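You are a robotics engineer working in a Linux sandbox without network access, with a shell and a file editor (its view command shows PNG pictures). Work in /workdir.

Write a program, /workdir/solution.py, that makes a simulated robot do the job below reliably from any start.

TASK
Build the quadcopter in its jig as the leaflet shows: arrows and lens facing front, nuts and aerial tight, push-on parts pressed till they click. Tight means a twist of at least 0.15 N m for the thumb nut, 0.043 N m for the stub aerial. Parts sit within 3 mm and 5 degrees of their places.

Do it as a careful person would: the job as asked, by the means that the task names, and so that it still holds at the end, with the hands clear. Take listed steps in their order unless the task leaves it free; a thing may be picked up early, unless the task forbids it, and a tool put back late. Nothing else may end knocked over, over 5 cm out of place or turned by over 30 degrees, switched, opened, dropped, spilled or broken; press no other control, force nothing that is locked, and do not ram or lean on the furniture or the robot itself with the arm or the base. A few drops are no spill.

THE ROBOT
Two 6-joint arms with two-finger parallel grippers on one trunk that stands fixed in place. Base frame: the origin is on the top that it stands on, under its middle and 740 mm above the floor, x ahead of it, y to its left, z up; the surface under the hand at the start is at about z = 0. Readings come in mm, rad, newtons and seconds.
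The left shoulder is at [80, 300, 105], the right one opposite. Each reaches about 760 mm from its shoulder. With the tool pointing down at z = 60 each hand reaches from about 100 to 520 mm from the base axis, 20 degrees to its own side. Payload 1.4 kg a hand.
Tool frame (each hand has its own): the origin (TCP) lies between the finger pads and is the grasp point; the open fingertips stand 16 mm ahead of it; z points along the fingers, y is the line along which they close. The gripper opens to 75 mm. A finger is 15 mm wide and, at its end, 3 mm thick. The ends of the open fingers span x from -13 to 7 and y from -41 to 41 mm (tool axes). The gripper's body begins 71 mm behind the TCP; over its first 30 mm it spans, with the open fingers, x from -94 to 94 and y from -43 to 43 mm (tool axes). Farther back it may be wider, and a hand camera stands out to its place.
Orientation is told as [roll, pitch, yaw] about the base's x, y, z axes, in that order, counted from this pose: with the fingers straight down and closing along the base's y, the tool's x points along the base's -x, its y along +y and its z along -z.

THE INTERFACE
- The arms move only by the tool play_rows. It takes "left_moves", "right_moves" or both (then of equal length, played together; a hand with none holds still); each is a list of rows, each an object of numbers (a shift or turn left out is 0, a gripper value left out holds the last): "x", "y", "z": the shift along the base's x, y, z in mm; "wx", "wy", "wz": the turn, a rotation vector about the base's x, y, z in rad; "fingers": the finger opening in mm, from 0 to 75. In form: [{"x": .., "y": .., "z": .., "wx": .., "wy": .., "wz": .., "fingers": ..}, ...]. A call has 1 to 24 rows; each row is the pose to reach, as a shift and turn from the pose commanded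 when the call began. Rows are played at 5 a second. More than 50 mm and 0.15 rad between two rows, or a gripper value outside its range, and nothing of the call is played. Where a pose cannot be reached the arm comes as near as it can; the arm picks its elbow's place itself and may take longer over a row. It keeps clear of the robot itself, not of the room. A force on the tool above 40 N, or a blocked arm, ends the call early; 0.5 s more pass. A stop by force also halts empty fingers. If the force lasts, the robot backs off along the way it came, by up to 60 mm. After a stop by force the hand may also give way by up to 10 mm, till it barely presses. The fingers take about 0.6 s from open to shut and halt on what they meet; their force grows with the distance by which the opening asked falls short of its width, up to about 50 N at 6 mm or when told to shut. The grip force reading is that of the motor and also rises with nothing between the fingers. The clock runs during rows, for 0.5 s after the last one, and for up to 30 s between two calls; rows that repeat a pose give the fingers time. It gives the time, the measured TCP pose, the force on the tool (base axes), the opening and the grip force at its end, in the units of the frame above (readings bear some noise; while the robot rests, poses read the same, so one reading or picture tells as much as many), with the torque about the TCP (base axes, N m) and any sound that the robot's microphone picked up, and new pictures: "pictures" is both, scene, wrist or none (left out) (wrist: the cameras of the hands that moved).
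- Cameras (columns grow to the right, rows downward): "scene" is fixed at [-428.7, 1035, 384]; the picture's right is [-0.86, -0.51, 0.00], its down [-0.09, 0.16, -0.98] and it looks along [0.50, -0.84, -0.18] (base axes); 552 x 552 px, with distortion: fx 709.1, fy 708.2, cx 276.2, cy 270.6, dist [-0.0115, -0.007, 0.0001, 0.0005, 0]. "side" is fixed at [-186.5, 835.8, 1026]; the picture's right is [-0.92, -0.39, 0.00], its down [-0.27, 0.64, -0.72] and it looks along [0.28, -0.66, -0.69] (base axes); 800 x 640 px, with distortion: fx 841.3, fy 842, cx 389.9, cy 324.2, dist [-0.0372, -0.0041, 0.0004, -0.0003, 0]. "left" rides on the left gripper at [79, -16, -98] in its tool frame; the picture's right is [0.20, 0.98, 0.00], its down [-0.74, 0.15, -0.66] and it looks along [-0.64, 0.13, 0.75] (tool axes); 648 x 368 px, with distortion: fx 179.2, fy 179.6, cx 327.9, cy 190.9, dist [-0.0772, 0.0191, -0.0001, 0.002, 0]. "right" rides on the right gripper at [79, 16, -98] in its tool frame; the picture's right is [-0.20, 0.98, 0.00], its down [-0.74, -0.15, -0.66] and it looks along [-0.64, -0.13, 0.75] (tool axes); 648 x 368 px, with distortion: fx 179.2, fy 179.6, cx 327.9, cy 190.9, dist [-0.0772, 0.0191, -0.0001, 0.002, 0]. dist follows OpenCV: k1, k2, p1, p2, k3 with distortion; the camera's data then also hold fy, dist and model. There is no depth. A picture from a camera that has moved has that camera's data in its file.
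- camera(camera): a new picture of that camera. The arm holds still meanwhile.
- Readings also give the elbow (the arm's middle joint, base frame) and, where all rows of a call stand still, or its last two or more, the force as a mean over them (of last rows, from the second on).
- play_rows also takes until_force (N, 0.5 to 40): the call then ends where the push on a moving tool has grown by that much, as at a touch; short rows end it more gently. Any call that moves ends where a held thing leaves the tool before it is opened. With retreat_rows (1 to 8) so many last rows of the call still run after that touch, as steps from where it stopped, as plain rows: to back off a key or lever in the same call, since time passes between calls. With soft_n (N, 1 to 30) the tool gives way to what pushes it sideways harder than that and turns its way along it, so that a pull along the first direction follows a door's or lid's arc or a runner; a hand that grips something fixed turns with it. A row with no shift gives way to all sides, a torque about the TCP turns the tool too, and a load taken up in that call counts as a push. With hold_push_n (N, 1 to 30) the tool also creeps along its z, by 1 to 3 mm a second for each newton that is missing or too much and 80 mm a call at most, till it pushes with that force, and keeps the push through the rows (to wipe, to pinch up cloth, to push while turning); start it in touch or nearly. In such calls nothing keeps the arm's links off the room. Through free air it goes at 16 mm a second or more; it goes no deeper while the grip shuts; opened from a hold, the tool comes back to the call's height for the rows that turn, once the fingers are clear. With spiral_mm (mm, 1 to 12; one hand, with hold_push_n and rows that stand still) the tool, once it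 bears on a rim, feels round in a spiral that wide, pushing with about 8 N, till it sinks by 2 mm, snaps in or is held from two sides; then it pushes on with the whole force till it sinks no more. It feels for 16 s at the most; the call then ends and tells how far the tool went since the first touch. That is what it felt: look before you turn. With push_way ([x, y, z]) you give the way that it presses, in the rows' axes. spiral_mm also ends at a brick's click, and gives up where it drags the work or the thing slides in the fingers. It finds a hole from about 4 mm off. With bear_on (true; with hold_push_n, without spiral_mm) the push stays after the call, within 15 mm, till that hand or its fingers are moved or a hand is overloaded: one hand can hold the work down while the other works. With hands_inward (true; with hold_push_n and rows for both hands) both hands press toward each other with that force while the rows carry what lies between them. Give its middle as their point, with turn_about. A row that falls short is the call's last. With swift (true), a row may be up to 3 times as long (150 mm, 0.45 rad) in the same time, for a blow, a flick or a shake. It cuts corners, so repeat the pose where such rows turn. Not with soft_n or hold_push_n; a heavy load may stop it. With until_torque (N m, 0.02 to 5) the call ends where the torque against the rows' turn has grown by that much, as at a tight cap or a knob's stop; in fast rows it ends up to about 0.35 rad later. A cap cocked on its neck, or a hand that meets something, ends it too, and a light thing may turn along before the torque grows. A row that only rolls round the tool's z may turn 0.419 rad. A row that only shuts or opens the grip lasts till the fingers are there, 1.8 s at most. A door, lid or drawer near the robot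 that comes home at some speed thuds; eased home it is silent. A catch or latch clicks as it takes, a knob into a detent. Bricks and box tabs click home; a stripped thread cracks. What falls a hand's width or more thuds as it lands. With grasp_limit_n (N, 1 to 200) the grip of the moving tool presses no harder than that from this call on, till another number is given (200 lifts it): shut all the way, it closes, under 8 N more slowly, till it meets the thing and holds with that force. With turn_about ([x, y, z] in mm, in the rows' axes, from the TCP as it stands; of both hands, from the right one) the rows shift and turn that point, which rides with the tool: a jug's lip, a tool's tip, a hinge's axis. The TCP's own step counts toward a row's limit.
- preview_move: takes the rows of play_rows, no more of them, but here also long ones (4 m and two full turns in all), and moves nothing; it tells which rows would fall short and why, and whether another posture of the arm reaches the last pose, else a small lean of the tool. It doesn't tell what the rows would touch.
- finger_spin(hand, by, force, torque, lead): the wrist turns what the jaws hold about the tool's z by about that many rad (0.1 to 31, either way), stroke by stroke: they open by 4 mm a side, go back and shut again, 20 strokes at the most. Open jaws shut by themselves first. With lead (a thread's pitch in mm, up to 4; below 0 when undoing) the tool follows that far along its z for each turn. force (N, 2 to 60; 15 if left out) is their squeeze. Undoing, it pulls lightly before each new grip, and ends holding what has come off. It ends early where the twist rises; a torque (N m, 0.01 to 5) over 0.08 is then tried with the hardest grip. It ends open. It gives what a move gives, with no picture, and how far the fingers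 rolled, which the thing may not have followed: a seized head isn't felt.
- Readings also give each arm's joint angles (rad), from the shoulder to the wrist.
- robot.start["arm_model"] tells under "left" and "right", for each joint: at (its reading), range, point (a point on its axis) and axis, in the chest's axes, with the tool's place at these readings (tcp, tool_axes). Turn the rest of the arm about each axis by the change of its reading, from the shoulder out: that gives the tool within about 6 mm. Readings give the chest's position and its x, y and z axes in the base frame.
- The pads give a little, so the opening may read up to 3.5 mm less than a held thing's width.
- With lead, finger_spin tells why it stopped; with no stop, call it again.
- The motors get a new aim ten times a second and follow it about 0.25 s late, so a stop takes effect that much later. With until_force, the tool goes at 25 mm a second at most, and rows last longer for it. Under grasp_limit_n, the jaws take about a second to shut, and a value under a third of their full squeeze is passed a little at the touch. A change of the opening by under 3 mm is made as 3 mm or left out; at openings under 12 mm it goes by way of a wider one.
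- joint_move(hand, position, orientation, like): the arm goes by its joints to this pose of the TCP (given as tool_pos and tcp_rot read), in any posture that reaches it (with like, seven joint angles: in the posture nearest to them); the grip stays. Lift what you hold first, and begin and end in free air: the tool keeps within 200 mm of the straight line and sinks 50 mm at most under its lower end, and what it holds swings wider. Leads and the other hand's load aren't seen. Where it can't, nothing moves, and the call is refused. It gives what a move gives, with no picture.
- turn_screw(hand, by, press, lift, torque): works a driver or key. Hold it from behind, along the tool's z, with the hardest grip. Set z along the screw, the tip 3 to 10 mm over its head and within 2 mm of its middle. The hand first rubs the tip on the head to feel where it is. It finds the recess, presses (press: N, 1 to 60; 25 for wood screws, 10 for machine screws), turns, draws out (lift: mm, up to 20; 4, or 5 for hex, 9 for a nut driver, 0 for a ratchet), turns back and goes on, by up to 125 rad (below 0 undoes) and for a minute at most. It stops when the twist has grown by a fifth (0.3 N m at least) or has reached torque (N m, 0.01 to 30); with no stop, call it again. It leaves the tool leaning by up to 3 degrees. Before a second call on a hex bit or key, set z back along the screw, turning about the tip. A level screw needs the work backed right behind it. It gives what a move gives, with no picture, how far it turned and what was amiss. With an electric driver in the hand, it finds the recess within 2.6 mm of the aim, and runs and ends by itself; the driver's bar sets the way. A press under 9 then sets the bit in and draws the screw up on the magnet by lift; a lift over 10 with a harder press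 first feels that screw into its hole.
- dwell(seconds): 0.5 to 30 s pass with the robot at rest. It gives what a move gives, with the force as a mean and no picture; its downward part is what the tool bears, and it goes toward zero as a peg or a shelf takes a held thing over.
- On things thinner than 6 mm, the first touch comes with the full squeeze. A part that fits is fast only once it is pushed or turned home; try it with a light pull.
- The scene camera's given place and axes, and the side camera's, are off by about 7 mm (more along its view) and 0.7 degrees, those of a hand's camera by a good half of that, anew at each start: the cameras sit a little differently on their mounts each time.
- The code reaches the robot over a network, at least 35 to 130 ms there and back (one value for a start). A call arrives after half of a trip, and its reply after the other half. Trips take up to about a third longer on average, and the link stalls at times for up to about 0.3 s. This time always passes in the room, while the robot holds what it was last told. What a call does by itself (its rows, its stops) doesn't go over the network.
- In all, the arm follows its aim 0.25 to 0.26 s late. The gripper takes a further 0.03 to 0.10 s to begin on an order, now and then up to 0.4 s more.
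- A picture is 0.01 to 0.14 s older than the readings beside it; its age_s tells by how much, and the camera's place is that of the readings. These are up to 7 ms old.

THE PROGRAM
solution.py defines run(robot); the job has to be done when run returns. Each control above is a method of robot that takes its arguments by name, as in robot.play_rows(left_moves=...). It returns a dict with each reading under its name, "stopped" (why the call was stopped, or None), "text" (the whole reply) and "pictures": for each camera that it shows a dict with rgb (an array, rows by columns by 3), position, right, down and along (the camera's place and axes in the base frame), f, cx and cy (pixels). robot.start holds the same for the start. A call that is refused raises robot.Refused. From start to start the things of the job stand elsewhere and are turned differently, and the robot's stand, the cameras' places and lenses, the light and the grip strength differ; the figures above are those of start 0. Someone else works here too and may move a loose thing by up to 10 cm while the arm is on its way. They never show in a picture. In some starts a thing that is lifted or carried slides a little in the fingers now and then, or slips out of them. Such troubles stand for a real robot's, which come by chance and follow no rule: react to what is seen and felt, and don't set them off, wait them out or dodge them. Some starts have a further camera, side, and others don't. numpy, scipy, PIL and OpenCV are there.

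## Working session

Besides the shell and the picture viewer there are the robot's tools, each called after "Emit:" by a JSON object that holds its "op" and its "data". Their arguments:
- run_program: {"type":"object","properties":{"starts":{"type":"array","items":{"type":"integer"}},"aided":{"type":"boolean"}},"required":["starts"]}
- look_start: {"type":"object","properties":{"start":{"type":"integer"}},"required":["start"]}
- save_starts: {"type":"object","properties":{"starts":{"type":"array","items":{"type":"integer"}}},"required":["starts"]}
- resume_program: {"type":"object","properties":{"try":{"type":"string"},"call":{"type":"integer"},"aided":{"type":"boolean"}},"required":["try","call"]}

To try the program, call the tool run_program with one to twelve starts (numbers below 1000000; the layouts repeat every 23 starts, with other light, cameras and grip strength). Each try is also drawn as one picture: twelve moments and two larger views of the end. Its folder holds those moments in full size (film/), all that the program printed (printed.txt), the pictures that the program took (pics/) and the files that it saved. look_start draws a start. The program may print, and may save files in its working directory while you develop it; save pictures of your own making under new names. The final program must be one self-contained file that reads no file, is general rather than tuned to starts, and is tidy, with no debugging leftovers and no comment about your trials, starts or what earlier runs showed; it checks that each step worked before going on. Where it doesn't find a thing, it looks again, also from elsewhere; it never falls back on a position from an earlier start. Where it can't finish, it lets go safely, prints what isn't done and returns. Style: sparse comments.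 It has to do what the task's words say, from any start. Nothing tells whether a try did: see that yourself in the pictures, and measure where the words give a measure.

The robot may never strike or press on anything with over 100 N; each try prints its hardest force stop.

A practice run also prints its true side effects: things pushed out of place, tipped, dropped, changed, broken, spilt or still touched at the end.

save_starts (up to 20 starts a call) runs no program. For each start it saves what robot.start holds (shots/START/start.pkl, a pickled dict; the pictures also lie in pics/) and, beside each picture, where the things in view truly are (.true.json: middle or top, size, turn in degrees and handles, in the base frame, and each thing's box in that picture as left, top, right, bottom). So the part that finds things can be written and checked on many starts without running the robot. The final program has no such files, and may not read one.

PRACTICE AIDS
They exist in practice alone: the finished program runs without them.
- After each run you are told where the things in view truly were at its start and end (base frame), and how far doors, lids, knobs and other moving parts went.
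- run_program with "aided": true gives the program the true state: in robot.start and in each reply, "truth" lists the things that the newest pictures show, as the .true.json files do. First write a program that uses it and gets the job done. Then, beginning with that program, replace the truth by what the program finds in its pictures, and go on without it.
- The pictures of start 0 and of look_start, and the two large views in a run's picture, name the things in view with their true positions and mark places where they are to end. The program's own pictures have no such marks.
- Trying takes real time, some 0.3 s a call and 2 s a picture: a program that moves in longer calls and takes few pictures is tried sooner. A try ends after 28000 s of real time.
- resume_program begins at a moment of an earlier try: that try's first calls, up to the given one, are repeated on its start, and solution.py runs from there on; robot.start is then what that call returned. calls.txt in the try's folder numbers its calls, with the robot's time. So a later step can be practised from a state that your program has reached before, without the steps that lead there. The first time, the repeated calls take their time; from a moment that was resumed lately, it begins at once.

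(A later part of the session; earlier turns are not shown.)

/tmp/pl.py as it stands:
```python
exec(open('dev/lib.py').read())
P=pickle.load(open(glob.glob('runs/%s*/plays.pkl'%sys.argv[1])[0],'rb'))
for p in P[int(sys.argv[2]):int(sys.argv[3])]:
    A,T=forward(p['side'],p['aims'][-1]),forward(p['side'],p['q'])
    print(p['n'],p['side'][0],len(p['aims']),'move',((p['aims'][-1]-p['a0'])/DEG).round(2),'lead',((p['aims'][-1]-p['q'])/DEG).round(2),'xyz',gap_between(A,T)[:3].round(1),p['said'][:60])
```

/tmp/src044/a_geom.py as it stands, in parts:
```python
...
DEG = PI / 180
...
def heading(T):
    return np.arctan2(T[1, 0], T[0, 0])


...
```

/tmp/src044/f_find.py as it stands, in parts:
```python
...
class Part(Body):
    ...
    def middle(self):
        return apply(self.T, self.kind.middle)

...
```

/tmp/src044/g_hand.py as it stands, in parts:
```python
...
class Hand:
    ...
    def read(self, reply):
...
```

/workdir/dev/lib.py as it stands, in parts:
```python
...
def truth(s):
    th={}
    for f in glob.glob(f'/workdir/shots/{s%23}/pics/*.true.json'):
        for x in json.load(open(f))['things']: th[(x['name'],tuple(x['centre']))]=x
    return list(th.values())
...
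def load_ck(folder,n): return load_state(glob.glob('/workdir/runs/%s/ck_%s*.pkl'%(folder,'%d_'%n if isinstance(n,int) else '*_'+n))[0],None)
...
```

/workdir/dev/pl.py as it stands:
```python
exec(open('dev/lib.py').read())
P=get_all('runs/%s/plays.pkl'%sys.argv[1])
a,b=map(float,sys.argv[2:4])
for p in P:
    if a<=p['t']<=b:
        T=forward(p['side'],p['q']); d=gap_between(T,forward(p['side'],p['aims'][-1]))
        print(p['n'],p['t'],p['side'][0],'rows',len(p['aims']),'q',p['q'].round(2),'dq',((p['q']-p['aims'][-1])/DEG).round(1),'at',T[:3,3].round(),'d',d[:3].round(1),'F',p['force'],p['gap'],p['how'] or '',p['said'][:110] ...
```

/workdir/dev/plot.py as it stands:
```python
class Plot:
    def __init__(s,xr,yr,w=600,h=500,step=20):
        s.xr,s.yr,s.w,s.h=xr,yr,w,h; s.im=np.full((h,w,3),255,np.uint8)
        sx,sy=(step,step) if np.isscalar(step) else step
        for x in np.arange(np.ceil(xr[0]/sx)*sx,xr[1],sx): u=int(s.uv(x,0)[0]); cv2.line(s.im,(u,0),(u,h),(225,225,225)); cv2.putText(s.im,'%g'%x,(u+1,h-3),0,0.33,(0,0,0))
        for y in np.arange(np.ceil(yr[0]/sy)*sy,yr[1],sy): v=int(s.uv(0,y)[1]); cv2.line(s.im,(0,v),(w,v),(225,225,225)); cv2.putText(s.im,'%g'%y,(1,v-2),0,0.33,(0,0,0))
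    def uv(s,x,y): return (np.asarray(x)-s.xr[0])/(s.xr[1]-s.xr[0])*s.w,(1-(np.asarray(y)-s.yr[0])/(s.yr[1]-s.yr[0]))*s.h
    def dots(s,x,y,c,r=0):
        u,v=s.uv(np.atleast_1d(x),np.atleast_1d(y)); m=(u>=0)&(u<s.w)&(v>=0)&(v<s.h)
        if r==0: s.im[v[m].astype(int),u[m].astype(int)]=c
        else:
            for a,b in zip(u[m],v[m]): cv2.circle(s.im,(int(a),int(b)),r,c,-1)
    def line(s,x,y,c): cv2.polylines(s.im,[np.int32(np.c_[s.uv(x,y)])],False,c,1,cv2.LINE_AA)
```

```bash
cd /workdir && cat /tmp/why.py /tmp/p2.py; cat dev/lib.py | head -120; cat dev/e20.py
```

```text
exec(open('/tmp/p.py').read().split("if __name__")[0])
for s,kind,near in ((2,TEAL_PROP,(661,-195)),):
    c=cell_for(s); p=min(c.parts,key=lambda p:norm(p.middle()[:2]-near)); print(s,p.kind.name,p.middle(),heading(p.T)/DEG)
    c.parts=[q for q in c.parts if q is p or KINDS.index(q.kind)>=0 and [st.kind for st in STEPS].index(q.kind)>=[st.kind for st in STEPS].index(kind)]; c.remap()
    P=Planner(c,p,c.jig.T@[st.seat for st in STEPS if st.kind is kind][0]); src=twins(kind,p.T)
    for hand in c.hands:
        rows=[]
        for hold in holds(kind,0,True):
            g=grasps(kind,0,hold)
            if not len(g): continue
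            tools=(src@g[:,None]).reshape(-1,4,4); q=hand.readings(tools); e=np.minimum(hand.slack(q),hand.slack(hand.readings(pose(HOVER*UP)@tools)))
            for k in np.flatnonzero(e>-0.05):
                fr=hand.frames(q[k]); gap=opening(hold,True); H=P.heights; tool=fr[-1]@FLANGE
                rows.append((hold.penalty,e[k],H.above(placed(tool,finger_points(FINGER_TIP,gap)),1).min(),H.above(placed(tool,finger_points(FINGER_ROOT,gap)),1).min()-3,H.above(placed(tool,HAND[hand.side]),1).min()-3,*[H.above(placed(fr[j],pts),1).min()-10 for j,pts in LINKS],apart(fr,c.other(hand).frames(PARKED)),np.arccos(-tool[2,2])/DEG,*q[k]))
        rows=np.array(rows); print(hand.side,len(rows))
        if len(rows):
            o=np.argsort(-np.minimum(np.minimum(rows[:,2:8].min(1),0)/100,np.minimum(rows[:,1]-0.035,0))+rows[:,0]/1000); print(rows[o[:8]])
exec(open('dev/lib.py').read())
import time
def cell_for(s):
    fs=[f for f in sorted(glob.glob('runs/03[3-9]_start*/ck_*_s0.pkl')+glob.glob('runs/04*_start*/ck_*_s0.pkl')) if int(f.split('start')[1].split('/')[0])%23==s]
    if fs: f=fs[-1]
    else: f=glob.glob('runs/02[12]_start%d/ck_*_stock.pkl'%s)[0]
    c=load_state(f,None)
    for h in c.hands: h.q=h.aim=PARKED; h.load=None
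    return c,f
def plan_all(c):
    out=[]
    for k,(kind,T,host) in enumerate(STEPS):
        goal=c.jig.T@T; legs=[]
        for it in range(5):
            if not any(p.kind is kind and p.state=='loose' for p in c.parts): leg=None; p=None; break
            leg,p=best_leg(c,kind,goal)
            if leg is None: break
            own=off_itself(leg.hand.side,leg.hand.readings(leg.source@leg.grasp),opening(leg.hold,True))
            legs.append('%s%d/%d'%(leg.hand.side[0]+('~%.1f~'%leg.hold.penalty if leg.hold.penalty else ''),*[round(np.arccos(min(1,-(X@leg.grasp)[2,2]))/DEG) for X in (leg.source,leg.target)])+('(own %d)'%own if own<12 else '')+('[c%d]'%leg.cost if leg.cost>18 else ''))
            p.T,p.rest=leg.target,leg.rest
            if leg.last: break
            c.remap()
        if leg is None: out.append('**%s NONE %s**'%(kind.name,None if p is None else (p.middle()[:2].round(),p.rest)))
        else: out.append('>'.join(legs))
        if p is not None: p.T,p.state=goal,'fitted'
        c.remap()
    return out
if __name__=='__main__':
  for s in map(int,sys.argv[1:]):
    c,f=cell_for(s); t0=time.time()
    out=plan_all(c)
    print(s,f.split('/')[1],'%.0fs'%(time.time()-t0),' '.join(out),flush=True)
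import glob as _g, os as _os
for f in sorted(_g.glob(_os.environ.get('SRC','/workdir/src')+'/[a-y]_*.py'))+['/workdir/dev/tools.py','/workdir/dev/plot.py']: exec(compile(open(f).read(),f,'exec'))
def toolT(e,h): return pose(e[h+'_tool_pos'],Rotation.from_euler('xyz',e[h+'_tcp_rot']).as_matrix()@DOWN)
class NoRobot:
    start=pickle.load(open('/workdir/shots/0/start.pkl','rb'))
def truth(s):
    th={}
    for f in glob.glob(f'/workdir/shots/{s%23}/pics/*.true.json'):
        for x in json.load(open(f))['things']: th[(x['name'],tuple(x['centre']))]=x
    return list(th.values())
def load_layout(s):
    D=pickle.load(open(f'/workdir/dev/layout{s}.pkl','rb')); c=Cell(NoRobot()); c.cal.errors=D['errors']; c.jig=Body(JIG.model,D['jig'])
    c.table,c.table_turn,c.leaflet=D['table']; c.measured=c.surveyed=True
    K={k.name:k for k in KINDS}; c.parts=[Part(K[n],T,r) for n,r,T in D['parts']]
    for h in c.hands: h.q=h.aim=PARKED
    c.lay_ground(); return c
exec(compile(open('/workdir/dev/common.py').read(),'common','exec'))
_os.environ['NOPUT']='1'
def load_ck(folder,n): return load_state(glob.glob('/workdir/runs/%s/ck_%s*.pkl'%(folder,'%d_'%n if isinstance(n,int) else '*_'+n))[0],None)
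def find_pic(folder,d):
    fs=[f for f in sorted(glob.glob('/workdir/runs/%s/pics/*_%s.png'%(folder,d['side'])),key=lambda f:abs(int(os.path.basename(f).split('_')[0])-1.3*d['call']))]
    for f in fs:
        if f not in HASH: HASH[f]=int(cv2.imread(f)[::3,::3].sum())
        if HASH[f]==d['hash']: return cv2.imread(f)[...,::-1].copy()
HASH={}
def view_of(d,folder):
    v=object.__new__(View); d=dict({'gap':75},**d); v.riders=[]
    if 'raw' in d: v.exposure=Exposure(np.uint8(d.pop('raw')))
    else: v.exposure=Exposure(find_pic(folder,d),d.pop('gain'),d.pop('light'))
    v.__dict__.update(d); v.riders=[(gripper_model(round(v.gap)),inv(MOUNT[v.side]))]; return v
class load_notes:
    def __init__(s,folder): s.folder=folder; s.L=get_all('/workdir/runs/%s/notes.pkl'%folder)
    def __len__(s): return len(s.L)
    def __getitem__(s,k): tag,d,b=s.L[k]; return tag,view_of(d,s.folder),b
def load_views(folder): return [view_of(d,folder) for d in get_all('/workdir/runs/%s/views.pkl'%folder)]
def arms_true(h,c):
    out={}
    for t in h.reply.get('truth',[]):
        d=np.array(t['centre'][:2])-c.jig.T[:2,3]
        if 'motor arm' in t['name']: out[CORNERS.index(tuple(np.sign(d)))]='%4d %4d %+d'%(*t['centre'][:2],wrap(t['yaw']-45,90))
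        if 'board' in t['name']: out[4]='%4d %4d %d %+d t%d'%(*t['centre'],wrap(t['yaw'],90),t['tilt'])
    return ' | '.join(out.get(k,' '*12) for k in range(5))
_pl=Hand.play
LAST=['']
def _p2(self,aims,fingers=None,look=False,**how):
    r=_pl(self,aims,fingers,look,**how); s=arms_true(self,CELL[0])
    if s!=LAST[0]: print('   T',s,' F',self.force.round(0),'fingers' if fingers else '',r and r[:20])
    LAST[0]=s; return r
Hand.play=_p2
CELL=[None]
def run(robot):
    quiet(); c,robot=resume(robot,FOLDER,CALL); job=job_of(c); robot.cap=robot.t+900; CELL[0]=c
    try:
        Hand.play=_pl; job.done.append(job.do_step(STEPS[5])); checkpoint(job); Hand.play=_p2
        job.true_up(c.hand_out(),job.done[-1]); print('t',robot.t)
    except BaseException: traceback.print_exc(file=sys.stdout)
```

```bash
cd /workdir && grep -n '^== \|^## \|GIVEUP\|^clearing' runs/044_start89/log.txt | cut -c1-140; cat > /tmp/w89.py <<'E'
exec(open('dev/lib.py').read())
c=load_ck('044_start89','s17')
print(c.jig.T[:3,3],c.table,c.table_turn/DEG,c.leaflet)
for p in c.parts:
    if p.state=='loose': print(p.kind.name,p.middle(),heading(p.T)/DEG,p.rest)
c=load_ck('044_start89','s0')
for p in c.parts: print(p.kind.name,p.middle(),heading(p.T)/DEG,p.rest)
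for t in truth(89): print(t['name'],t['centre'],t.get('yaw'),t.get('tilt'))
E
python /tmp/w89.py; python /tmp/p2.py 20
```

```text
2:## step 0 call 66 t 163 cpu 42 rss 270
3:== motor arm [236. -87.] right via cost 6.5 pen 0.0 tilt 0/0 t 162.8
9:== motor arm [ 218. -169.] right last cost 2.3 pen 0.0 tilt 9/9 t 216.3
21:## step 1 call 112 t 256 cpu 46 rss 270
22:== motor arm [333.  91.] right last cost 4.6 pen 0.0 tilt 18/18 t 256.5
34:## step 2 call 143 t 299 cpu 48 rss 270
35:== motor arm [128. 201.] left via cost 4.8 pen 0.2 tilt 0/0 t 298.8
42:== motor arm [170.  25.] right last cost 0.4 pen 0.0 tilt 0/0 t 333.3
54:## step 3 call 189 t 372 cpu 53 rss 270
55:== motor arm [485. 183.] left via cost 4.6 pen 0.0 tilt 0/0 t 372.1
61:== motor arm [217.  25.] right last cost 0.3 pen 0.0 tilt 0/0 t 404.1
73:## step 4 call 237 t 443 cpu 58 rss 270
74:== power board [ 97. -60.] left last cost 4.0 pen 0.0 tilt 18/18 t 442.7
86:## step 5 call 267 t 484 cpu 59 rss 270
87:== thumb nut [315. 164.] left last cost 5.8 pen 0.0 tilt 18/18 t 484.4
180:## step 6 call 585 t 1026 cpu 74 rss 270
181:== thumb nut [244. 145.] right last cost 2.9 pen 0.0 tilt 0/0 t 1025.7
211:## step 7 call 651 t 1194 cpu 76 rss 270
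212:== thumb nut [311. 240.] left last cost 6.8 pen 0.0 tilt 18/18 t 1193.9
244:## step 8 call 715 t 1362 cpu 81 rss 270
245:== thumb nut [272. 313.] left last cost 3.2 pen 0.0 tilt 9/9 t 1362.3
278:## step 9 call 771 t 1520 cpu 84 rss 270
279:== flight controller [ 311. -214.] right last cost 2.1 pen 0.0 tilt 9/9 t 1520.5
293:## step 10 call 802 t 1564 cpu 87 rss 270
294:== dome cover [ 245. -461.] right last cost 0.6 pen 0.0 tilt 0/0 t 1563.6
310:## step 11 call 831 t 1611 cpu 89 rss 270
311:== battery [633. 208.] left via cost 8.7 pen 1.1 tilt 30/30 t 1610.9
318:== battery [199.   2.] right last cost 0.9 pen 0.0 tilt 9/9 t 1654.8
332:## step 12 call 884 t 1697 cpu 96 rss 270
333:== nose camera [249.  94.] left last cost 0.9 pen 0.0 tilt 9/9 t 1697.4
353:## step 13 call 923 t 1758 cpu 98 rss 270
354:== positioning puck [ 394. -452.] right via cost 8.6 pen 0.0 tilt 38/42 t 1758.5
361:== positioning puck [166.  -3.] right via cost 8.5 pen 0.0 tilt 40/40 t 1817.0
367:== positioning puck [ 312. -238.] right last cost 0.6 pen 0.0 tilt 0/0 t 1857.6
382:## step 14 call 1005 t 1902 cpu 113 rss 270
383:== stub aerial [371. 305.] left via cost 6.9 pen 0.0 tilt 0/0 t 1901.6
389:== stub aerial [169.   0.] right last cost 2.6 pen 0.0 tilt 0/0 t 1938.3
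409:## step 15 call 1075 t 2046 cpu 120 rss 270
410:== orange propeller [ 447. -277.] right last cost 2.6 pen 0.0 tilt 18/18 t 2046.3
461:== orange propeller [ 596. -375.] right via cost 8.8 pen 0.4 tilt 24/24 t 2190.3
468:== orange propeller [ 312. -263.] right last cost 2.5 pen 0.0 tilt 18/18 t 2232.0
482:## step 16 call 1213 t 2273 cpu 131 rss 270
483:== teal propeller [ 197. -266.] right last cost 0.9 pen 0.0 tilt 0/0 t 2273.3
498:## step 17 call 1242 t 2317 cpu 135 rss 270
499:!!!! GIVEUP no orange propeller is within reach
500:## step 18 call 1247 t 2335 cpu 143 rss 276
501:== teal propeller [ 396. -255.] right last cost 0.4 pen 0.0 tilt 0/0 t 2334.9
515:## step 19 call 1273 t 2378 cpu 147 rss 279
[381.61 -77.4    0.  ] [[ -20 -586]
 [ 738  370]] 0.0 (np.int64(526), np.int64(-290), np.int64(134))
teal propeller [ 396.13 -255.09    6.89] 93.75423916037377 0
orange propeller [484.66 -22.24  10.11] -166.54704631825874 3
power board [ 96.56 -60.42   3.25] 1.0831120666922656 0
dome cover [ 245.17 -461.34   20.  ] -0.5296015119051382 0
battery [633.09 208.22  13.29] 102.75237511293919 0
teal propeller [ 197.45 -266.49    6.89] 151.85893843776773 0
teal propeller [ 396.13 -255.09    6.89] 93.75423916037377 0
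orange propeller [ 596.   -375.21    6.89] 78.25383748751139 0
orange propeller [ 446.67 -276.75    6.89] 108.57819711698978 0
flight controller [ 311.24 -214.09    4.32] 17.02156747467183 0
thumb nut [271.72 313.48  12.13] -0.14597757069362963 0
thumb nut [310.56 239.89  12.13] 0.3273767726757002 0
thumb nut [244.32 145.02  12.13] -0.4270320010355899 0
thumb nut [315.24 163.94  12.13] 0.11437080506112729 0
positioning puck [ 393.56 -451.7    11.99] -105.55958987256739 1
nose camera [248.83  93.75  12.29] -62.91386939625335 0
motor arm [236.48 -87.36   7.07] -78.26058987803084 0
motor arm [333.24  91.14   7.07] 170.71052610035252 0
motor arm [127.86 200.7    7.07] -109.87108412685619 0
motor arm [484.63 182.84   7.07] 4.87871836488998 0
stub aerial [370.92 304.58  20.25] -0.028358678422388116 0
motor arm [236.0, -70.0, 14.0] -79.0 0
motor arm [471.0, 178.0, 14.0] 4.0 0
motor arm [141.0, 218.0, 14.0] -111.0 0
motor arm [356.0, 86.0, 14.0] 170.0 0
power board [100.0, -61.0, 10.0] -90.0 0
small battery [638.0, 203.0, 13.0] 12.0 0
thumb nut [321.0, 162.0, 10.0] -82.0 0
thumb nut [278.0, 311.0, 10.0] -3.0 0
thumb nut [250.0, 144.0, 10.0] -76.0 0
thumb nut [316.0, 238.0, 10.0] 149.0 0
flight controller [313.0, -216.0, 5.0] -74.0 0
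dome cover [245.0, -461.0, 20.0] -68.0 0
nose camera [253.0, 95.0, 12.0] -154.0 0
stub aerial [377.0, 302.0, 21.0] -60.0 0
positioning puck [393.0, -456.0, 12.0] -105.0 81
teal propeller [398.0, -258.0, 9.0] 93.0 0
20 044_start89 18s r0/0>r9/9 r18/18 l~0.2~0/0>r0/0 l0/0>r0/0 l18/18 l18/18 r0/0 l18/18 l9/9 r9/9 r0/0 l~1.1~30/30>r9/9 l9/9 r38/42>r0/0 l0/0>r0/0 r18/18 r0/0 r~0.4~24/24>r0/0 r0/0
```

```bash
cd /workdir && sed -n 409,500p runs/044_start89/log.txt | cut -c1-220; python dev/pl.py 044_start89 2046 2130 | cut -c1-220 | head -70
```

```text
## step 15 call 1075 t 2046 cpu 120 rss 270
== orange propeller [ 447. -277.] right last cost 2.6 pen 0.0 tilt 18/18 t 2046.3
hover #152 sup 0.95 ext 190 match 0.64 shown 1.00 [ 0.1  0.7  0.   0.   0.  -0.4] gap 25.3 F [-0.5  0.6  0.5]
closed #153 sup 0.85 ext 151 match 0.42 shown 0.91 [ 0.   0.7  0.  -0.   0.   0.2] gap 11.8 F [-0.6 -0.4 -0.1] [ 0.3  0.1  1.3  0.1 -0.1  0.1]
goal [459.4   3.9  50.8]
jig #154 sup 0.66 ext 268 [-0.1 -0.3  0.8 -0.1 -0.1  0.1] [ 0.7 -0.5 -0.  -0.  -0.  -1. ]
held #155 sup 0.74 ext 151 match 0.39 shown 0.91 [-0. -0. -0. -0. -0.  0.] [0.94 0.83] slid 0.0
jig #156 sup 0.65 ext 253 [-0.5 -0.4  0.7 -0.2 -0.1  0. ] [ 0.9 -0.5  0.  -0.  -0.  -1.1]
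held #157 sup 0.76 ext 151 match 0.41 shown 0.91 [-0.  -0.  -0.  -0.   0.   0.1] [0.97 0.87] slid 0.0
lined up [ 0.5  0.4  7.7  0.1 -0.1  0. ]
lowered [ 1.6  1.2  8.2  0.7 -0.9  0. ] gap 11.8 F [3.5 2.7 4.4]  TRUE None
 stirred [ 3.4  2.   7.7  0.2 -0.5  0.5] gap 11.8 F [1.  0.7 0.8] TRUE None
lowered [ 3.   2.8  8.   1.  -1.1  0.3] gap 11.8 F [3.5 3.4 4.2]  TRUE None
 stirred [ 5.6  2.5  4.4  1.4 -1.6  0.4] gap 11.8 F [3.  2.3 0.4] TRUE None
lowered [ 5.5  2.5  3.1  0.8 -1.2  0.1] gap 11.8 F [-2.6 -1.5  0.2]  TRUE None
 push 8 sunk -0.4 [-0.4 -0.3 -1.  -0.1  0.1  0.2] gap 11.8 F [0.8 0.9 8.2]  TRUE None
 push 13 sunk -0.1 [-0.4 -0.9 -2.2 -0.4  0.2  0.1] gap 11.8 F [ 0.1 -0.5 12.2]  TRUE None
 push 17 sunk -0.2 [-0.5 -1.4 -2.8 -0.5  0.2  0.1] gap 11.8 F [ 0.5 -0.5 15.5]  TRUE None
 push 20 sunk 0.3 [-1.2 -1.7 -3.8 -0.6  0.5  0.2] gap 11.8 F [ 0.7 -1.2 19.6]  TRUE None
 push 23 sunk 2.2 [-2.2 -3.  -6.2 -1.   0.7  0.1] gap 11.8 F [ 1.  -0.6 22.1]  TRUE None
jig #158 sup 0.66 ext 265 [-0.7  0.1  0.6 -0.2 -0.1  0. ] [ 0.5 -0.4  0.  -0.   0.  -1. ]
held #159 sup 0.75 ext 151 match 0.38 shown 0.91 [-0.   0.   0.  -0.1  0.   0.1] [0.94 0.85] slid 0.0
lined up [-0.7 -0.3  8.1  0.   0.1  0. ]
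lowered [ 1.   0.9  7.3  0.6 -0.7  0.1] gap 11.8 F [0.2 0.6 3.4]  TRUE None
 stirred [ 3.6  2.9  7.6  0.4 -0.5 -0. ] gap 11.8 F [0.7 0.9 2. ] TRUE None
lowered [ 3.6  3.1  7.4  1.2 -1.5  0.4] gap 11.8 F [0.1 1.1 4.4]  TRUE None
 stirred [ 0.4  0.4  7.9  1.  -0.8  0.5] gap 11.8 F [2.  1.6 1.3] TRUE None
lowered [ 0.4  0.5  7.2  0.6 -0.5  0.3] gap 11.8 F [-1.3 -1.4  2.7]  TRUE None
jig #160 sup 0.64 ext 260 [-0.8  0.3  0.6 -0.1 -0.1  0.1] [ 0.7 -0.3  0.  -0.   0.  -1. ]
held #161 sup 0.75 ext 151 match 0.39 shown 0.91 [-0.   0.   0.  -0.1  0.   0.1] [0.95 0.86] slid 0.0
lined up [ 0.7  0.3  8.9  0.1 -0.1  0.1]
lowered [ 1.8  1.1  7.3  0.7 -1.   0. ] gap 11.8 F [1.4 0.9 3.7]  TRUE None
 stirred [ 3.3  2.3  7.7  0.3 -0.4  0.1] gap 11.8 F [-1.3  0.1  0.9] TRUE None
lowered [ 3.5  2.4  8.1  1.1 -1.5  0.2] gap 11.8 F [3.9 2.  4.2]  TRUE None
 stirred [ 5.9  2.7  4.2  1.4 -1.7  0.3] gap 11.8 F [-0.3  0.  -0.8] TRUE None
lowered [ 5.   3.6  3.8  1.1 -1.5  0.3] gap 11.8 F [4.6 2.1 4.2]  TRUE None
jig #162 sup 0.70 ext 271 [-0.6  0.6  0.7 -0.2 -0.1  0.1] [ 0.5 -0.3 -0.  -0.  -0.  -0.9]
held #163 sup 0.72 ext 151 match 0.38 shown 0.91 [-0.  -0.   0.  -0.   0.   0.1] [0.91 0.83] slid 0.0
lined up [ 2.6 -0.3  8.6  0.1 -0.1 -0. ]
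lowered [ 1.1 -0.1  7.1  0.5 -0.7 -0.1] gap 11.8 F [-1.1 -1.5  2.4]  TRUE None
 stirred [ 4.   2.3  7.6  0.3 -0.3  0.2] gap 11.8 F [-1.5 -0.6  1.2] TRUE None
lowered [ 3.2  3.   7.   1.2 -1.4  0.4] gap 11.8 F [-4.5 -2.9  1.5]  TRUE None
 stirred [ 4.9  1.8  2.6  0.9 -1.3  0.2] gap 11.8 F [ 2.6  2.4 -0.3] TRUE None
lowered [ 4.8  1.7  1.6  0.6 -0.9  0.3] gap 11.8 F [-4.1 -2.4 -0.9]  TRUE None
 push 8 sunk -0.3 [-0.  -0.4 -1.1 -0.3  0.2  0.1] gap 11.8 F [-0.9 -0.4  6.3]  TRUE None
 push 13 sunk -0.2 [-0.3 -1.  -2.  -0.4  0.2  0.2] gap 11.8 F [ 0.3 -1.3 12.8]  TRUE None
 push 17 sunk -0.1 [-0.6 -1.3 -2.8 -0.4  0.2  0.2] gap 11.8 F [ 1.2 -0.7 16.1]  TRUE None
 push 20 sunk 0.2 [-0.9 -1.8 -3.6 -0.8  0.5  0.2] gap 11.8 F [ 0.7  0.1 19.5]  TRUE None
 push 23 sunk 1.6 [-2.  -2.4 -5.5 -0.9  0.8  0.2] gap 11.8 F [-0.8 -0.1 21.6]  TRUE None
fitted #164 sup 0.04 ext 191 match -0.13 shown 0.99 [ 0.3 -0.1  0.1  0.   0.   1.1]
fitted #165 sup 0.02 ext 188 match -0.28 shown 1.00 [ 0.3  0.6  0.  -0.   0.   0.6]
fitted #166 sup 0.03 ext 176 match -0.26 shown 1.00 [ 0.6 -0.3 -0.2  0.  -0.   1.5]
== orange propeller [ 596. -375.] right via cost 8.8 pen 0.4 tilt 24/24 t 2190.3
hover #167 sup 0.73 ext 259 match 0.59 shown 1.00 [ 0.4 -1.   0.  -0.  -0.   1. ] gap 20.9 F [-1.1 -0.2  0.5]
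closed #168 sup 0.31 ext 276 match 0.42 shown 0.96 [ 0.9 -0.2  0.   0.  -0.  -5.1] gap 11.8 F [-1.6  1.6  0. ] [ 0.1 -0.7 -0.7  0.1 -0.1 -0.4]
held #169 sup 0.69 ext 251 match 0.45 shown 0.96 [-0.3  0.1  1.  -1.1 -9.5 -2.1] [0.53 0.8  0.77 0.77 0.7  0.2 ] slid 3.3
held #170 sup 0.80 ext 253 match 0.46 shown 0.96 [ 0.  0.  0.  0.  0. -0.] [1.03 0.91] slid 0.0
down [-0.9  0.  -1.1 -0.1  0.1 -0.1] gap 11.8 F [ 2.  -0.3  3.4]
left #171 sup 0.82 ext 255 match 0.60 shown 1.00 [-1.9  0.6 -0.  -0.  -0.   3.3]
== orange propeller [ 312. -263.] right last cost 2.5 pen 0.0 tilt 18/18 t 2232.0
hover #172 sup 0.95 ext 189 match 0.67 shown 1.00 [ 1.3 -0.4 -0.  -0.   0.   0.1] gap 25.8 F [ 0.7 -0.2 -0.2]
closed #173 sup 0.80 ext 150 match 0.44 shown 0.91 [ 0.4  1.1  0.  -0.  -0.  -0. ] gap 11.8 F [ 0.2  0.3 -0.6] [-0.  -0.5  0.1 -0.1  0.4 -0. ]
goal [459.4   3.9  50.8]
jig #174 sup 0.65 ext 264 [-0.4  0.1  0.9 -0.  -0.1 -0. ] [ 0.3 -0.2 -0.  -0.  -0.  -0.9]
held #175 sup 0.74 ext 150 match 0.39 shown 0.91 [-0.   0.  -0.  -0.  -0.  -0.1] [0.93 0.81] slid 0.0
jig #176 sup 0.68 ext 234 [-0.5  0.   0.3 -0.  -0.1 -0. ] [ 0.3  0.   0.  -0.  -0.  -0.9]
held #177 sup 0.71 ext 150 match 0.37 shown 0.91 [-0.   0.1  0.  -0.  -0.  -0.1] [0.9  0.83] slid 0.0
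lined up [-0.5 -0.5  9.6 -0.2  0.   0.1]
lowered [-0.8 -0.3  1.4  0.2 -0.2 -0.2] gap 11.8 F [1.1 0.7 2.1]  TRUE None
 push 8 sunk 0.2 [-0.4 -1.  -1.6 -0.2 -0.  -0. ] gap 11.8 F [-2.1 -0.6  6.3]  TRUE None
 push 13 sunk 0.6 [-0.4 -1.2 -2.8 -0.5  0.2  0.1] gap 11.8 F [-0.8 -0.4 11.2]  TRUE None
 push 17 sunk 1.5 [-0.8 -1.9 -4.4 -0.6  0.2 -0.1] gap 11.8 F [-0.6 -0.2 17.5] heard: snap TRUE None
fitted #178 sup 0.78 ext 188 match 0.67 shown 1.00 [-0.6 -0.2  0.2 -0.  -0.2 -0.2]
## step 16 call 1213 t 2273 cpu 131 rss 270
== teal propeller [ 197. -266.] right last cost 0.9 pen 0.0 tilt 0/0 t 2273.3
hover #179 sup 0.89 ext 209 match 0.78 shown 1.00 [ 1.1 -0.1 -0.  -0.  -0.   0.2] gap 25.8 F [ 0.5 -0.6  0.4]
closed #180 sup 0.75 ext 172 match 0.63 shown 0.90 [ 0.1 -0.1 -0.  -0.   0.  -0.2] gap 11.8 F [-0.5 -1.2  0. ] [ 0.4  0.1  0.8  0.1 -0.4  0. ]
goal [ 463.5 -154.8   50.8]
jig #181 sup 0.46 ext 97 [-0.9  0.9 -0.7 -0.   0.1  0. ] [-0.7  0.2  0.   0.  -0.  -0.1]
held #182 sup 0.67 ext 172 match 0.32 shown 0.90 [-0.   0.   0.   0.   0.  -0.1] [0.83 0.72] slid 0.0
jig #183 sup 0.50 ext 91 [-1.3  1.7 -0.8  0.   0.1  0.1] [-0.7  0.2  0.   0.  -0.  -0.1]
held #184 sup 0.68 ext 172 match 0.32 shown 0.90 [-0.  -0.   0.   0.   0.  -0.1] [0.84 0.73] slid 0.0
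lined up [ 0.3 -0.5  9.4  0.  -0.1 -0. ]
lowered [ 0.1  0.3  0.   0.  -0.1 -0. ] gap 11.8 F [1.2 1.3 4.8]  TRUE [[398.0, -258.0, 9.0], 93.0, 0]
 push 8 sunk -0.3 [-0.9  0.3 -0.8  0.1  0.3  0. ] gap 11.8 F [-0.9 -0.6  8.4]  TRUE [[398.0, -258.0, 9.0], 93.0, 0]
 push 13 sunk -0.1 [-1.4  0.1 -1.7  0.1  0.3  0. ] gap 11.8 F [-0.7  0.6 13. ]  TRUE [[398.0, -258.0, 9.0], 93.0, 0]
 push 17 sunk 0.0 [-2.3  0.  -2.3  0.1  0.6  0.1] gap 11.8 F [-0.9 -0.4 16.7]  TRUE [[398.0, -258.0, 9.0], 93.0, 0]
 push 20 sunk 1.0 [-2.8 -0.  -3.8  0.1  0.7  0.1] gap 11.8 F [-1.9 -0.6 18.9] heard: snap TRUE [[398.0, -258.0, 9.0], 93.0, 0]
fitted #185 sup 0.71 ext 214 match 0.54 shown 1.00 [ 0.  -0.3  0.6  0.2  0.1  0.1]
## step 17 call 1242 t 2317 cpu 135 rss 270
!!!! GIVEUP no orange propeller is within reach
## step 18 call 1247 t 2335 cpu 143 rss 276
1075 2046.3 r rows 1 q [ 0.5   0.51  1.3   1.34  1.55 -0.48] dq [ 0.1 -0.1  1.1 -0.9  0.  -0.3] at [ 385. -141.   94.] d [-0.8 -0.1 -4.4] F [ 0.5 -1.2 -0.2] 25.3  
1076 2048.9 r rows 4 q [ 0.5   0.52  1.21  1.42  1.54 -0.48] dq [ 0.  -0.1  0.1 -0.1 -0.2 -0.4] at [ 385. -141.  115.] d [-0.3  0.4  0.3] F [-1.6 -1.  -1.3] 25.3  
1077 2051.7 r rows 11 q [ 0.41  0.49  1.43  1.29  1.9  -1.38] dq [ 0.1  0.3 -0.2  0.1 -0.2 -0. ] at [ 438. -237.   93.] d [-0.2  1.4 -1.1] F [ 0.5  0.9 -1.3] 25.3  
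1078 2052.4 r rows 1 q [ 0.41  0.49  1.43  1.29  1.9  -1.38] dq [ 0.1  0.2 -0.1  0.1 -0.2  0.1] at [ 438. -237.   93.] d [-0.3  1.4 -1.2] F [-0.4  0.2 -0.4] 25.3  
1079 2053.7 r rows 3 q [ 0.41  0.49  1.43  1.29  1.9  -1.38] dq [ 0.1  0.2 -0.1  0.1 -0.2  0.1] at [ 438. -237.   93.] d [-0.3  1.4 -1.2] F [ 0.3 -0.3 -1.5] 25.3  
1081 2060.5 r rows 28 q [0.07 0.45 1.58 1.05 1.86 1.34] dq [ 0.1 -0.1  0.4 -0.3  0.  -0.1] at [ 447. -278.   42.] d [-0.9  0.8 -1. ] F [0.3 0.6 1. ] 25.3  
1082 2061.3 r rows 1 q [0.07 0.45 1.58 1.05 1.86 1.34] dq [ 0.1  0.   0.2 -0.1  0.1 -0.2] at [ 447. -278.   42.] d [-0.6  0.6 -1. ] F [-0.5  0.6  0.5] 25.3  
1083 2062.5 r rows 2 q [0.08 0.47 1.61 1.   1.87 1.35] dq [ 0.1 -0.4 -0.   0.  -0.1 -0.3] at [ 447. -276.   26.] d [0.3 1.  2.7] F [ 0.4 -0.5  0.2] 25.3  
1084 2063.7 r rows 3 q [0.08 0.48 1.63 0.97 1.86 1.35] dq [-0.  -0.6  0.3 -0.3 -0.  -0.5] at [ 447. -277.   19.] d [ 0.  -0.1  2.8] F [-1.4  0.7 -0.1] 25.3  
1085 2065.1 r rows 3 q [0.08 0.48 1.63 0.98 1.87 1.36] dq [ 0.  -0.3 -0.   0.   0.1 -0.1] at [ 447. -277.   19.] d [ 0.3 -0.2  1.9] F [-1.4 -0.5  0.1] 11.8  
1086 2065.8 r rows 1 q [0.08 0.48 1.63 0.98 1.87 1.36] dq [ 0.  -0.3 -0.   0.   0.1 -0.1] at [ 447. -277.   19.] d [ 0.3 -0.2  1.9] F [-0.6 -0.4 -0.1] 11.8  
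1087 2067.2 r rows 3 q [0.08 0.47 1.57 1.05 1.87 1.36] dq [ 0.   0.5  0.3 -0.3  0.1 -0. ] at [ 447. -277.   38.] d [-1.  -0.2 -4.8] F [ 0.8  0.6 -0.2] 11.8  
1088 2068.9 r rows 5 q [0.08 0.44 1.43 1.21 1.87 1.36] dq [ 0.1  0.2  0.7 -0.7  0.1 -0.1] at [ 448. -277.   81.] d [-0.2  0.  -4.3] F [-0.2 -0.8  0. ] 11.8  
1089 2073.6 r rows 21 q [ 0.62  0.88  0.7   1.26  1.5  -0.15] dq [-0.1 -0.7  0.9 -0.4  0.4  0.2] at [462.  -3.  89.] d [ 0.1 -1.8  2.1] F [-1.5 -2.5 -0.4] 11.8  
1090 2074.4 r rows 1 q [ 0.62  0.88  0.69  1.26  1.5  -0.15] dq [-0.1 -0.5  0.5 -0.2  0.3  0.2] at [462.  -4.  89.] d [ 0.6 -1.7  2. ] F [-0.3 -0.5 -0.6] 11.8  
1091 2075.5 r rows 1 q [ 0.62  0.88  0.74  1.22  1.49 -0.14] dq [-0.1  0.   0.2 -0.1  0.1 -0.5] at [463.  -2.  81.] d [ 0.9 -1.2 -0.9] F [0.9 0.1 0.5] 11.8  
1092 2076.2 r rows 1 q [ 0.62  0.87  0.74  1.22  1.49 -0.14] dq [-0.1 -0.   0.3 -0.2  0.1 -0.5] at [463.  -2.  81.] d [ 0.9 -1.3 -1.1] F [1.  0.7 0.6] 11.8  
1093 2077.3 r rows 1 q [ 0.62  0.88  0.73  1.22  1.5  -0.13] dq [ 0.  -0.5  0.6 -0.4 -0.1 -0.5] at [464.  -3.  82.] d [-0.2 -0.1  1.4] F [-1.2  0.   0.3] 11.8  
1094 2078.1 r rows 1 q [ 0.62  0.88  0.74  1.22  1.49 -0.13] dq [ 0.  -0.9  1.2 -0.9 -0.  -0.4] at [464.  -2.  82.] d [0.2 0.  2.1] F [-2.3 -2.5 -1.5] 11.8  
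1095 2078.8 r rows 1 q [ 0.62  0.88  0.74  1.22  1.5  -0.13] dq [ 0.1 -0.9  1.3 -1.2 -0.2  0.1] at [464.  -2.  79.] d [0.2 1.6 2.3] F [-0.4  0.1  0.5] 11.8  
1096 2079.6 r rows 1 q [ 0.62  0.88  0.74  1.22  1.5  -0.13] dq [ 0.1 -0.9  1.2 -1.1 -0.2  0.1] at [464.  -2.  79.] d [0.2 1.6 2.4] F [-0.3  0.3  1.4] 11.8  
1097 2081.2 r rows 5 q [ 0.62  0.85  0.79  1.17  1.5  -0.13] dq [ 0.1 -0.6 -0.8  0.4 -0.2  0. ] at [465.  -1.  80.] d [0.1 2.4 8.8] F [3.5 2.7 4.4] 11.8  
1098 2085.8 r rows 20 q [ 0.62  0.89  0.71  1.22  1.5  -0.14] dq [ 0.2 -0.4  0.4 -0.4  0.1 -0.2] at [467.  -1.  79.] d [-0.1  1.3  2. ] F [1.  0.7 0.8] 11.8  
1099 2087.7 r rows 6 q [ 0.62  0.86  0.78  1.17  1.49 -0.14] dq [ 0.1 -0.3 -1.2  0.2 -0.2 -0.5] at [467.  -1.  79.] d [2.3 2.9 8.6] F [3.5 3.4 4.2] 11.8  
1100 2092.2 r rows 20 q [ 0.62  0.85  0.82  1.14  1.49 -0.14] dq [ 0.1  0.6 -0.7 -2.1 -0.2 -0.2] at [469.  -1.  76.] d [ 8.2  7.  -0.7] F [3.  2.3 0.4] 11.8  
1101 2093.8 r rows 5 q [ 0.62  0.87  0.79  1.16  1.5  -0.14] dq [-0.1 -0.2 -0.8 -1.  -0.3 -0.5] at [468.   0.  74.] d [6.1 3.8 6.1] F [-2.6 -1.5  0.2] 11.8  
1102 2095.6 r rows 6 q [ 0.62  0.87  0.79  1.16  1.49 -0.14] dq [-0.1 -2.9 -1.5 -1.9 -0.3 -0.1] at [468.  -1.  74.] d [12.9  9.5 32.1] F [0.8 0.9 8.2] 11.8  
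1103 2097.1 r rows 5 q [ 0.62  0.87  0.79  1.16  1.5  -0.14] dq [ 0.  -4.5 -2.6 -2.9 -0.4 -0.1] at [468.  -1.  72.] d [21.2 16.7 50. ] F [ 0.1 -0.5 12.2] 11.8  
1104 2098.7 r rows 5 q [ 0.62  0.87  0.79  1.16  1.5  -0.14] dq [-0.  -5.9 -3.5 -3.7 -0.4 -0.1] at [468.  -2.  72.] d [29.3 21.9 64.5] F [ 0.5 -0.5 15.5] 11.8  
1105 2100.1 r rows 4 q [ 0.62  0.87  0.79  1.17  1.5  -0.14] dq [-0.  -6.8 -4.3 -4.2 -0.6 -0.1] at [468.  -2.  71.] d [34.6 26.4 74.1] F [ 0.7 -1.2 19.6] 11.8  
1106 2101.4 r rows 4 q [ 0.62  0.87  0.81  1.16  1.5  -0.14] dq [ 0.1 -8.1 -4.1 -5.1 -0.5 -0.1] at [466.  -3.  68.] d [39.2 30.8 82.5] F [ 1.  -0.6 22.1] 11.8  
1107 2105.1 r rows 15 q [ 0.62  0.87  0.78  1.16  1.5  -0.14] dq [-0.1 -0.  -0.7  0.3  0.  -0.4] at [469.  -1.  74.] d [ 1.6 -0.1  3.2] F [-0.6 -2.1 -0.1] 11.8  
1108 2106.0 r rows 2 q [ 0.62  0.88  0.73  1.2   1.5  -0.14] dq [-0.1 -0.1 -0.2 -0.1  0.1 -0.3] at [470.  -1.  82.] d [ 1.9 -0.8  1.8] F [-1.6 -0.9  0.1] 11.8  
1109 2107.1 r rows 1 q [ 0.62  0.89  0.71  1.24  1.5  -0.13] dq [-0.2  0.3 -0.9  0.5  0.1 -0.4] at [465.  -3.  82.] d [ 2.  -1.2  1.6] F [3.  1.9 1.3] 11.8  
1110 2107.9 r rows 1 q [ 0.62  0.88  0.73  1.22  1.5  -0.13] dq [-0.1  0.3 -0.2 -0.1  0.2 -0.3] at [465.  -1.  80.] d [ 1.9 -0.7 -1.1] F [2.2 0.8 0.9] 11.8  
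1111 2108.6 r rows 1 q [ 0.62  0.89  0.73  1.22  1.5  -0.13] dq [-0.1  0.5 -0.6  0.1  0.2 -0.3] at [465.  -2.  80.] d [ 1.9 -0.7 -1.4] F [-0.1  0.   0.6] 11.8  
1112 2109.7 r rows 1 q [ 0.62  0.88  0.74  1.22  1.49 -0.14] dq [-0.   0.3  0.  -0.6  0.1  0.1] at [463.  -2.  80.] d [ 2.1  1.  -2.4] F [3.5 3.  1.1] 11.8  
1113 2110.4 r rows 1 q [ 0.62  0.89  0.72  1.24  1.49 -0.14] dq [-0.1  0.2 -0.5  0.2 -0.3 -0. ] at [462.  -3.  81.] d [0.5 0.6 1.2] F [-0.2 -0.3 -0.4] 11.8  
1114 2111.2 r rows 1 q [ 0.62  0.87  0.75  1.21  1.5  -0.14] dq [ 0.1 -0.1  0.4 -0.5 -0.2 -0.2] at [463.  -2.  80.] d [ 0.   1.4 -0.8] F [0.9 1.2 0.9] 11.8  
1115 2111.9 r rows 1 q [ 0.62  0.87  0.75  1.22  1.5  -0.13] dq [-0.  -0.6  1.4 -1.1 -0.3 -0.2] at [463.  -4.  80.] d [ 0.   0.2 -1.2] F [-2.4 -1.3 -1. ] 11.8  
1116 2113.5 r rows 5 q [ 0.62  0.85  0.79  1.18  1.5  -0.14] dq [ 0.  -0.4 -1.   0.7 -0.3 -0.3] at [464.  -2.  79.] d [0.3 1.2 7.9] F [0.2 0.6 3.4] 11.8  
1117 2118.1 r rows 20 q [ 0.62  0.89  0.72  1.21  1.5  -0.13] dq [ 0.3 -0.4  0.2 -0.4  0.1  0.3] at [467.  -0.  79.] d [-0.3  2.7  2.8] F [0.7 0.9 2. ] 11.8  
1118 2119.8 r rows 6 q [ 0.62  0.85  0.81  1.15  1.49 -0.14] dq [ 0.2 -0.8 -0.1 -0.7 -0.1  0. ] at [467.  -1.  79.] d [2. 4. 8.] F [0.1 1.1 4.4] 11.8  
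1119 2124.4 r rows 20 q [ 0.62  0.84  0.82  1.16  1.49 -0.14] dq [ 0.1  0.3 -1.1 -0.4 -0.4 -0.2] at [464.  -3.  79.] d [3.3 5.2 3.4] F [2.  1.6 1.3] 11.8  
1120 2126.0 r rows 5 q [ 0.62  0.85  0.79  1.18  1.49 -0.14] dq [-0.  -0.8 -0.7  0.3 -0.7 -0.5] at [463.  -2.  79.] d [ 0.7  2.2 10.2] F [-1.3 -1.4  2.7] 11.8  
1121 2126.7 r rows 1 q [ 0.62  0.86  0.77  1.19  1.49 -0.14] dq [ 0.1 -0.5  0.   0.  -0.4 -0.5] at [463.  -2.  79.] d [-0.7  1.4  4.5] F [2.9 2.  3.9] 11.8  
1122 2127.5 r rows 1 q [ 0.62  0.89  0.73  1.23  1.49 -0.13] dq [ 0.1 -0.2 -0.1 -0.1 -0.5 -0.5] at [464.  -2.  80.] d [-0.3  2.1  2.3] F [2.3 1.2 1.4] 11.8  
1123 2128.2 r rows 1 q [ 0.62  0.88  0.73  1.22  1.5  -0.13] dq [ 0.1  0.4 -0.1 -0.3 -0.4 -0.3] at [464.  -3.  79.] d [ 0.2  2.4 -2.7] F [-0.8 -1.  -1.5] 11.8  
1124 2129.0 r rows 1 q [ 0.62  0.88  0.73  1.22  1.5  -0.13] dq [ 0.1  0.4 -0.2 -0.3 -0.4 -0.3] at [465.  -3.  79.] d [ 0.3  2.4 -2.6] F [ 0.5 -0.2 -0.3] 11.8  
1125 2130.0 r rows 1 q [ 0.62  0.88  0.73  1.23  1.5  -0.14] dq [ 0.1  0.6 -0.3 -0.  -0.3  0.1] at [464.  -4.  80.] d [-0.3  2.1 -3.3] F [1.9 1.5 0.2] 11.8  
```

```bash
cd /workdir && cat dev/n.py; S=3 R=70 BOTH=1 COLS=4 python dev/n.py 044_start89:153 044_start89:157 044_start89:173 044_start89:177 
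```

```text
exec(open('dev/lib.py').read())
ims=[]; lab=[]; S=int(os.environ.get('S',2)); cache={}
def get(a):
    f,k=a.split(':')
    if f not in cache: cache[f]=load_notes(os.path.basename(sorted(glob.glob('runs/%s*'%f))[0]))
    return cache[f][int(k)]
for a in sys.argv[1:]:
    tag,v,bs=get(a); v.spread=None
    bodies=[Body(getattr(SHARED[n],'model',SHARED[n]),T) for n,T in bs]; v.riders=[(gripper_model(round(v.gap)),inv(MOUNT[v.side]))]
    e=fit([v],bodies,(1.5,))[0] if bodies else None
    crop=tuple(map(int,os.environ['CROP'].split(','))) if 'CROP' in os.environ else None
    if crop is None:
        uv=v.project(apply(bodies[0].T,bodies[0].model.corners)); m=(uv.min(0)+uv.max(0))/2; r=int(os.environ.get('R',70)); m=np.clip(m,r,v.size-r).astype(int); crop=(m[0]-r,m[1]-r,m[0]+r,m[1]+r)
    if os.environ.get('BOTH') or os.environ.get('RAW'): ims.append(draw(v,None,S,crop)); lab.append(a+' '+tag)
    if not os.environ.get('RAW'): ims.append(draw(v,e,S,crop)); lab.append('%s %s %.2f'%(a,tag,bodies[0].support if bodies else 0))
montage(ims,int(os.environ.get('COLS',3)),labels=lab)
```

View /workdir/pics/a.png

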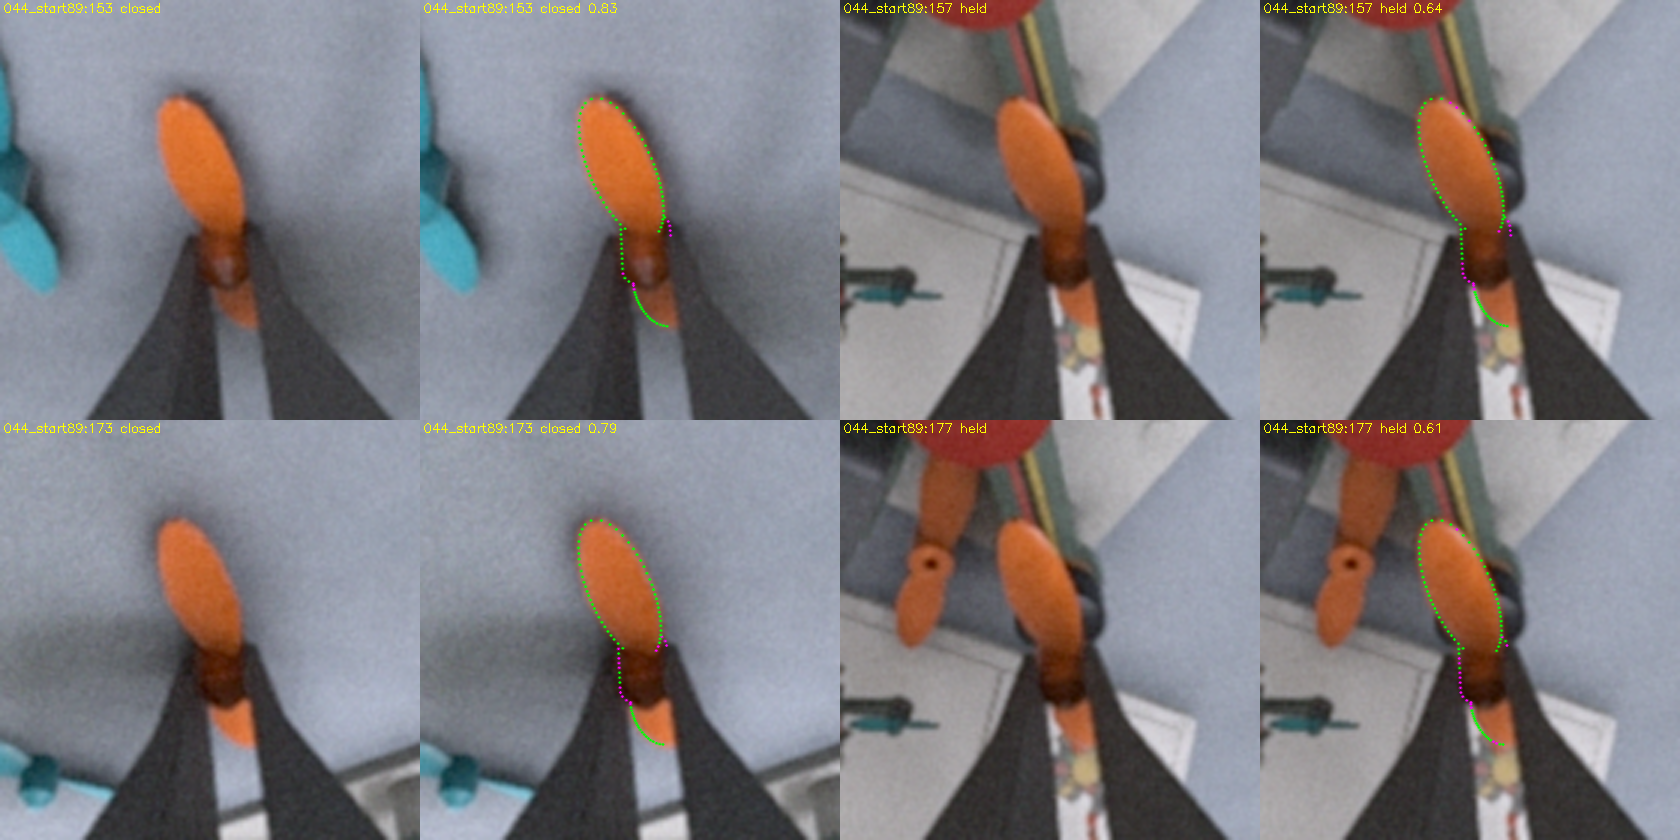

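```bash
cd /workdir && S=3 CROP=200,20,480,240 BOTH=1 COLS=2 python dev/n.py 044_start89:156 044_start89:176; grep -n 'measured\|askew' runs/044_start89/log.txt | cut -c1-150
```

```text
118:measured motor arm sup 0.46 ext 403 [-1.2  0.8 -0.  -0.   0.   0.9]
119:measured motor arm sup 0.63 ext 643 [ 1.   1.5 -0.   0.   0.   1.3]
120:measured motor arm sup 0.74 ext 459 [ 1.1 -1.3  0.   0.  -0.   0.9]
121:measured motor arm sup 0.64 ext 1027 [ 2.3  1.6  0.  -0.   0.  -1.4]
122:measured power board sup 0.57 ext 2138 [-0.5  0.1 -0.   0.  -0.  -0.1]
123:askew [1.4 1.8 1.7 2.8] [np.float64(1.4), np.float64(1.8), np.float64(1.7), np.float64(-2.7)]
138:measured motor arm sup 0.49 ext 395 [-1.2  0.7 -0.  -0.   0.   0.9]
139:measured motor arm sup 0.65 ext 602 [ 0.6  1.2 -0.   0.   0.   0.9]
140:measured motor arm sup 0.72 ext 460 [ 1.6 -1.6  0.   0.  -0.   1. ]
141:measured motor arm sup 0.64 ext 1039 [ 0.1 -1.   0.  -0.  -0.   1.1]
142:measured power board sup 0.57 ext 2114 [-0.  0.  0.  0. -0.  0.]
143:askew [1.4 1.3 2.3 1. ] [np.float64(1.4), np.float64(1.2), np.float64(2.3), np.float64(0.6)]
156:measured motor arm sup 0.47 ext 402 [-1.1  0.6 -0.  -0.   0.   0.6]
157:measured motor arm sup 0.66 ext 608 [ 0.2  0.5 -0.  -0.   0.   0.2]
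158:measured motor arm sup 0.73 ext 470 [ 1.6 -1.9  0.   0.  -0.   1.3]
159:measured motor arm sup 0.64 ext 1054 [-0.9 -0.9  0.  -0.  -0.   0.8]
160:measured power board sup 0.57 ext 2128 [ 0.  -0.1  0.   0.  -0.   0. ]
161:askew [1.2 0.5 2.5 2. ] [np.float64(1.2), np.float64(0.5), np.float64(2.5), np.float64(1.8)]
174:measured motor arm sup 0.48 ext 389 [-1.   0.5  0.   0.   0.   0.8]
175:measured motor arm sup 0.65 ext 600 [ 1.1  1.1 -0.   0.   0.   1. ]
176:measured motor arm sup 0.74 ext 472 [ 1.2 -1.5  0.   0.  -0.   0.9]
177:measured motor arm sup 0.65 ext 1047 [-0.4 -1.2  0.  -0.  -0.   1.3]
178:measured power board sup 0.57 ext 2133 [-0.  0.  0.  0. -0. -0.]
179:askew [1.1 2.  1.9 1.3] [np.float64(1.1), np.float64(2.0), np.float64(1.9), np.float64(1.1)]
273:measured motor arm sup 0.43 ext 522 [-0.4  0.2 -0.  -0.   0.   0.7]
274:measured motor arm sup 0.55 ext 831 [-0.   0.2 -0.  -0.   0.   0. ]
275:measured motor arm sup 0.62 ext 520 [-0.2 -0.5  0.  -0.   0.   0.1]
276:measured motor arm sup 0.61 ext 816 [-0.1 -0.1  0.  -0.   0.   0.5]
277:measured power board sup 0.46 ext 2183 [-0.1  0.2  0.  -0.  -0.  -0.1]
```

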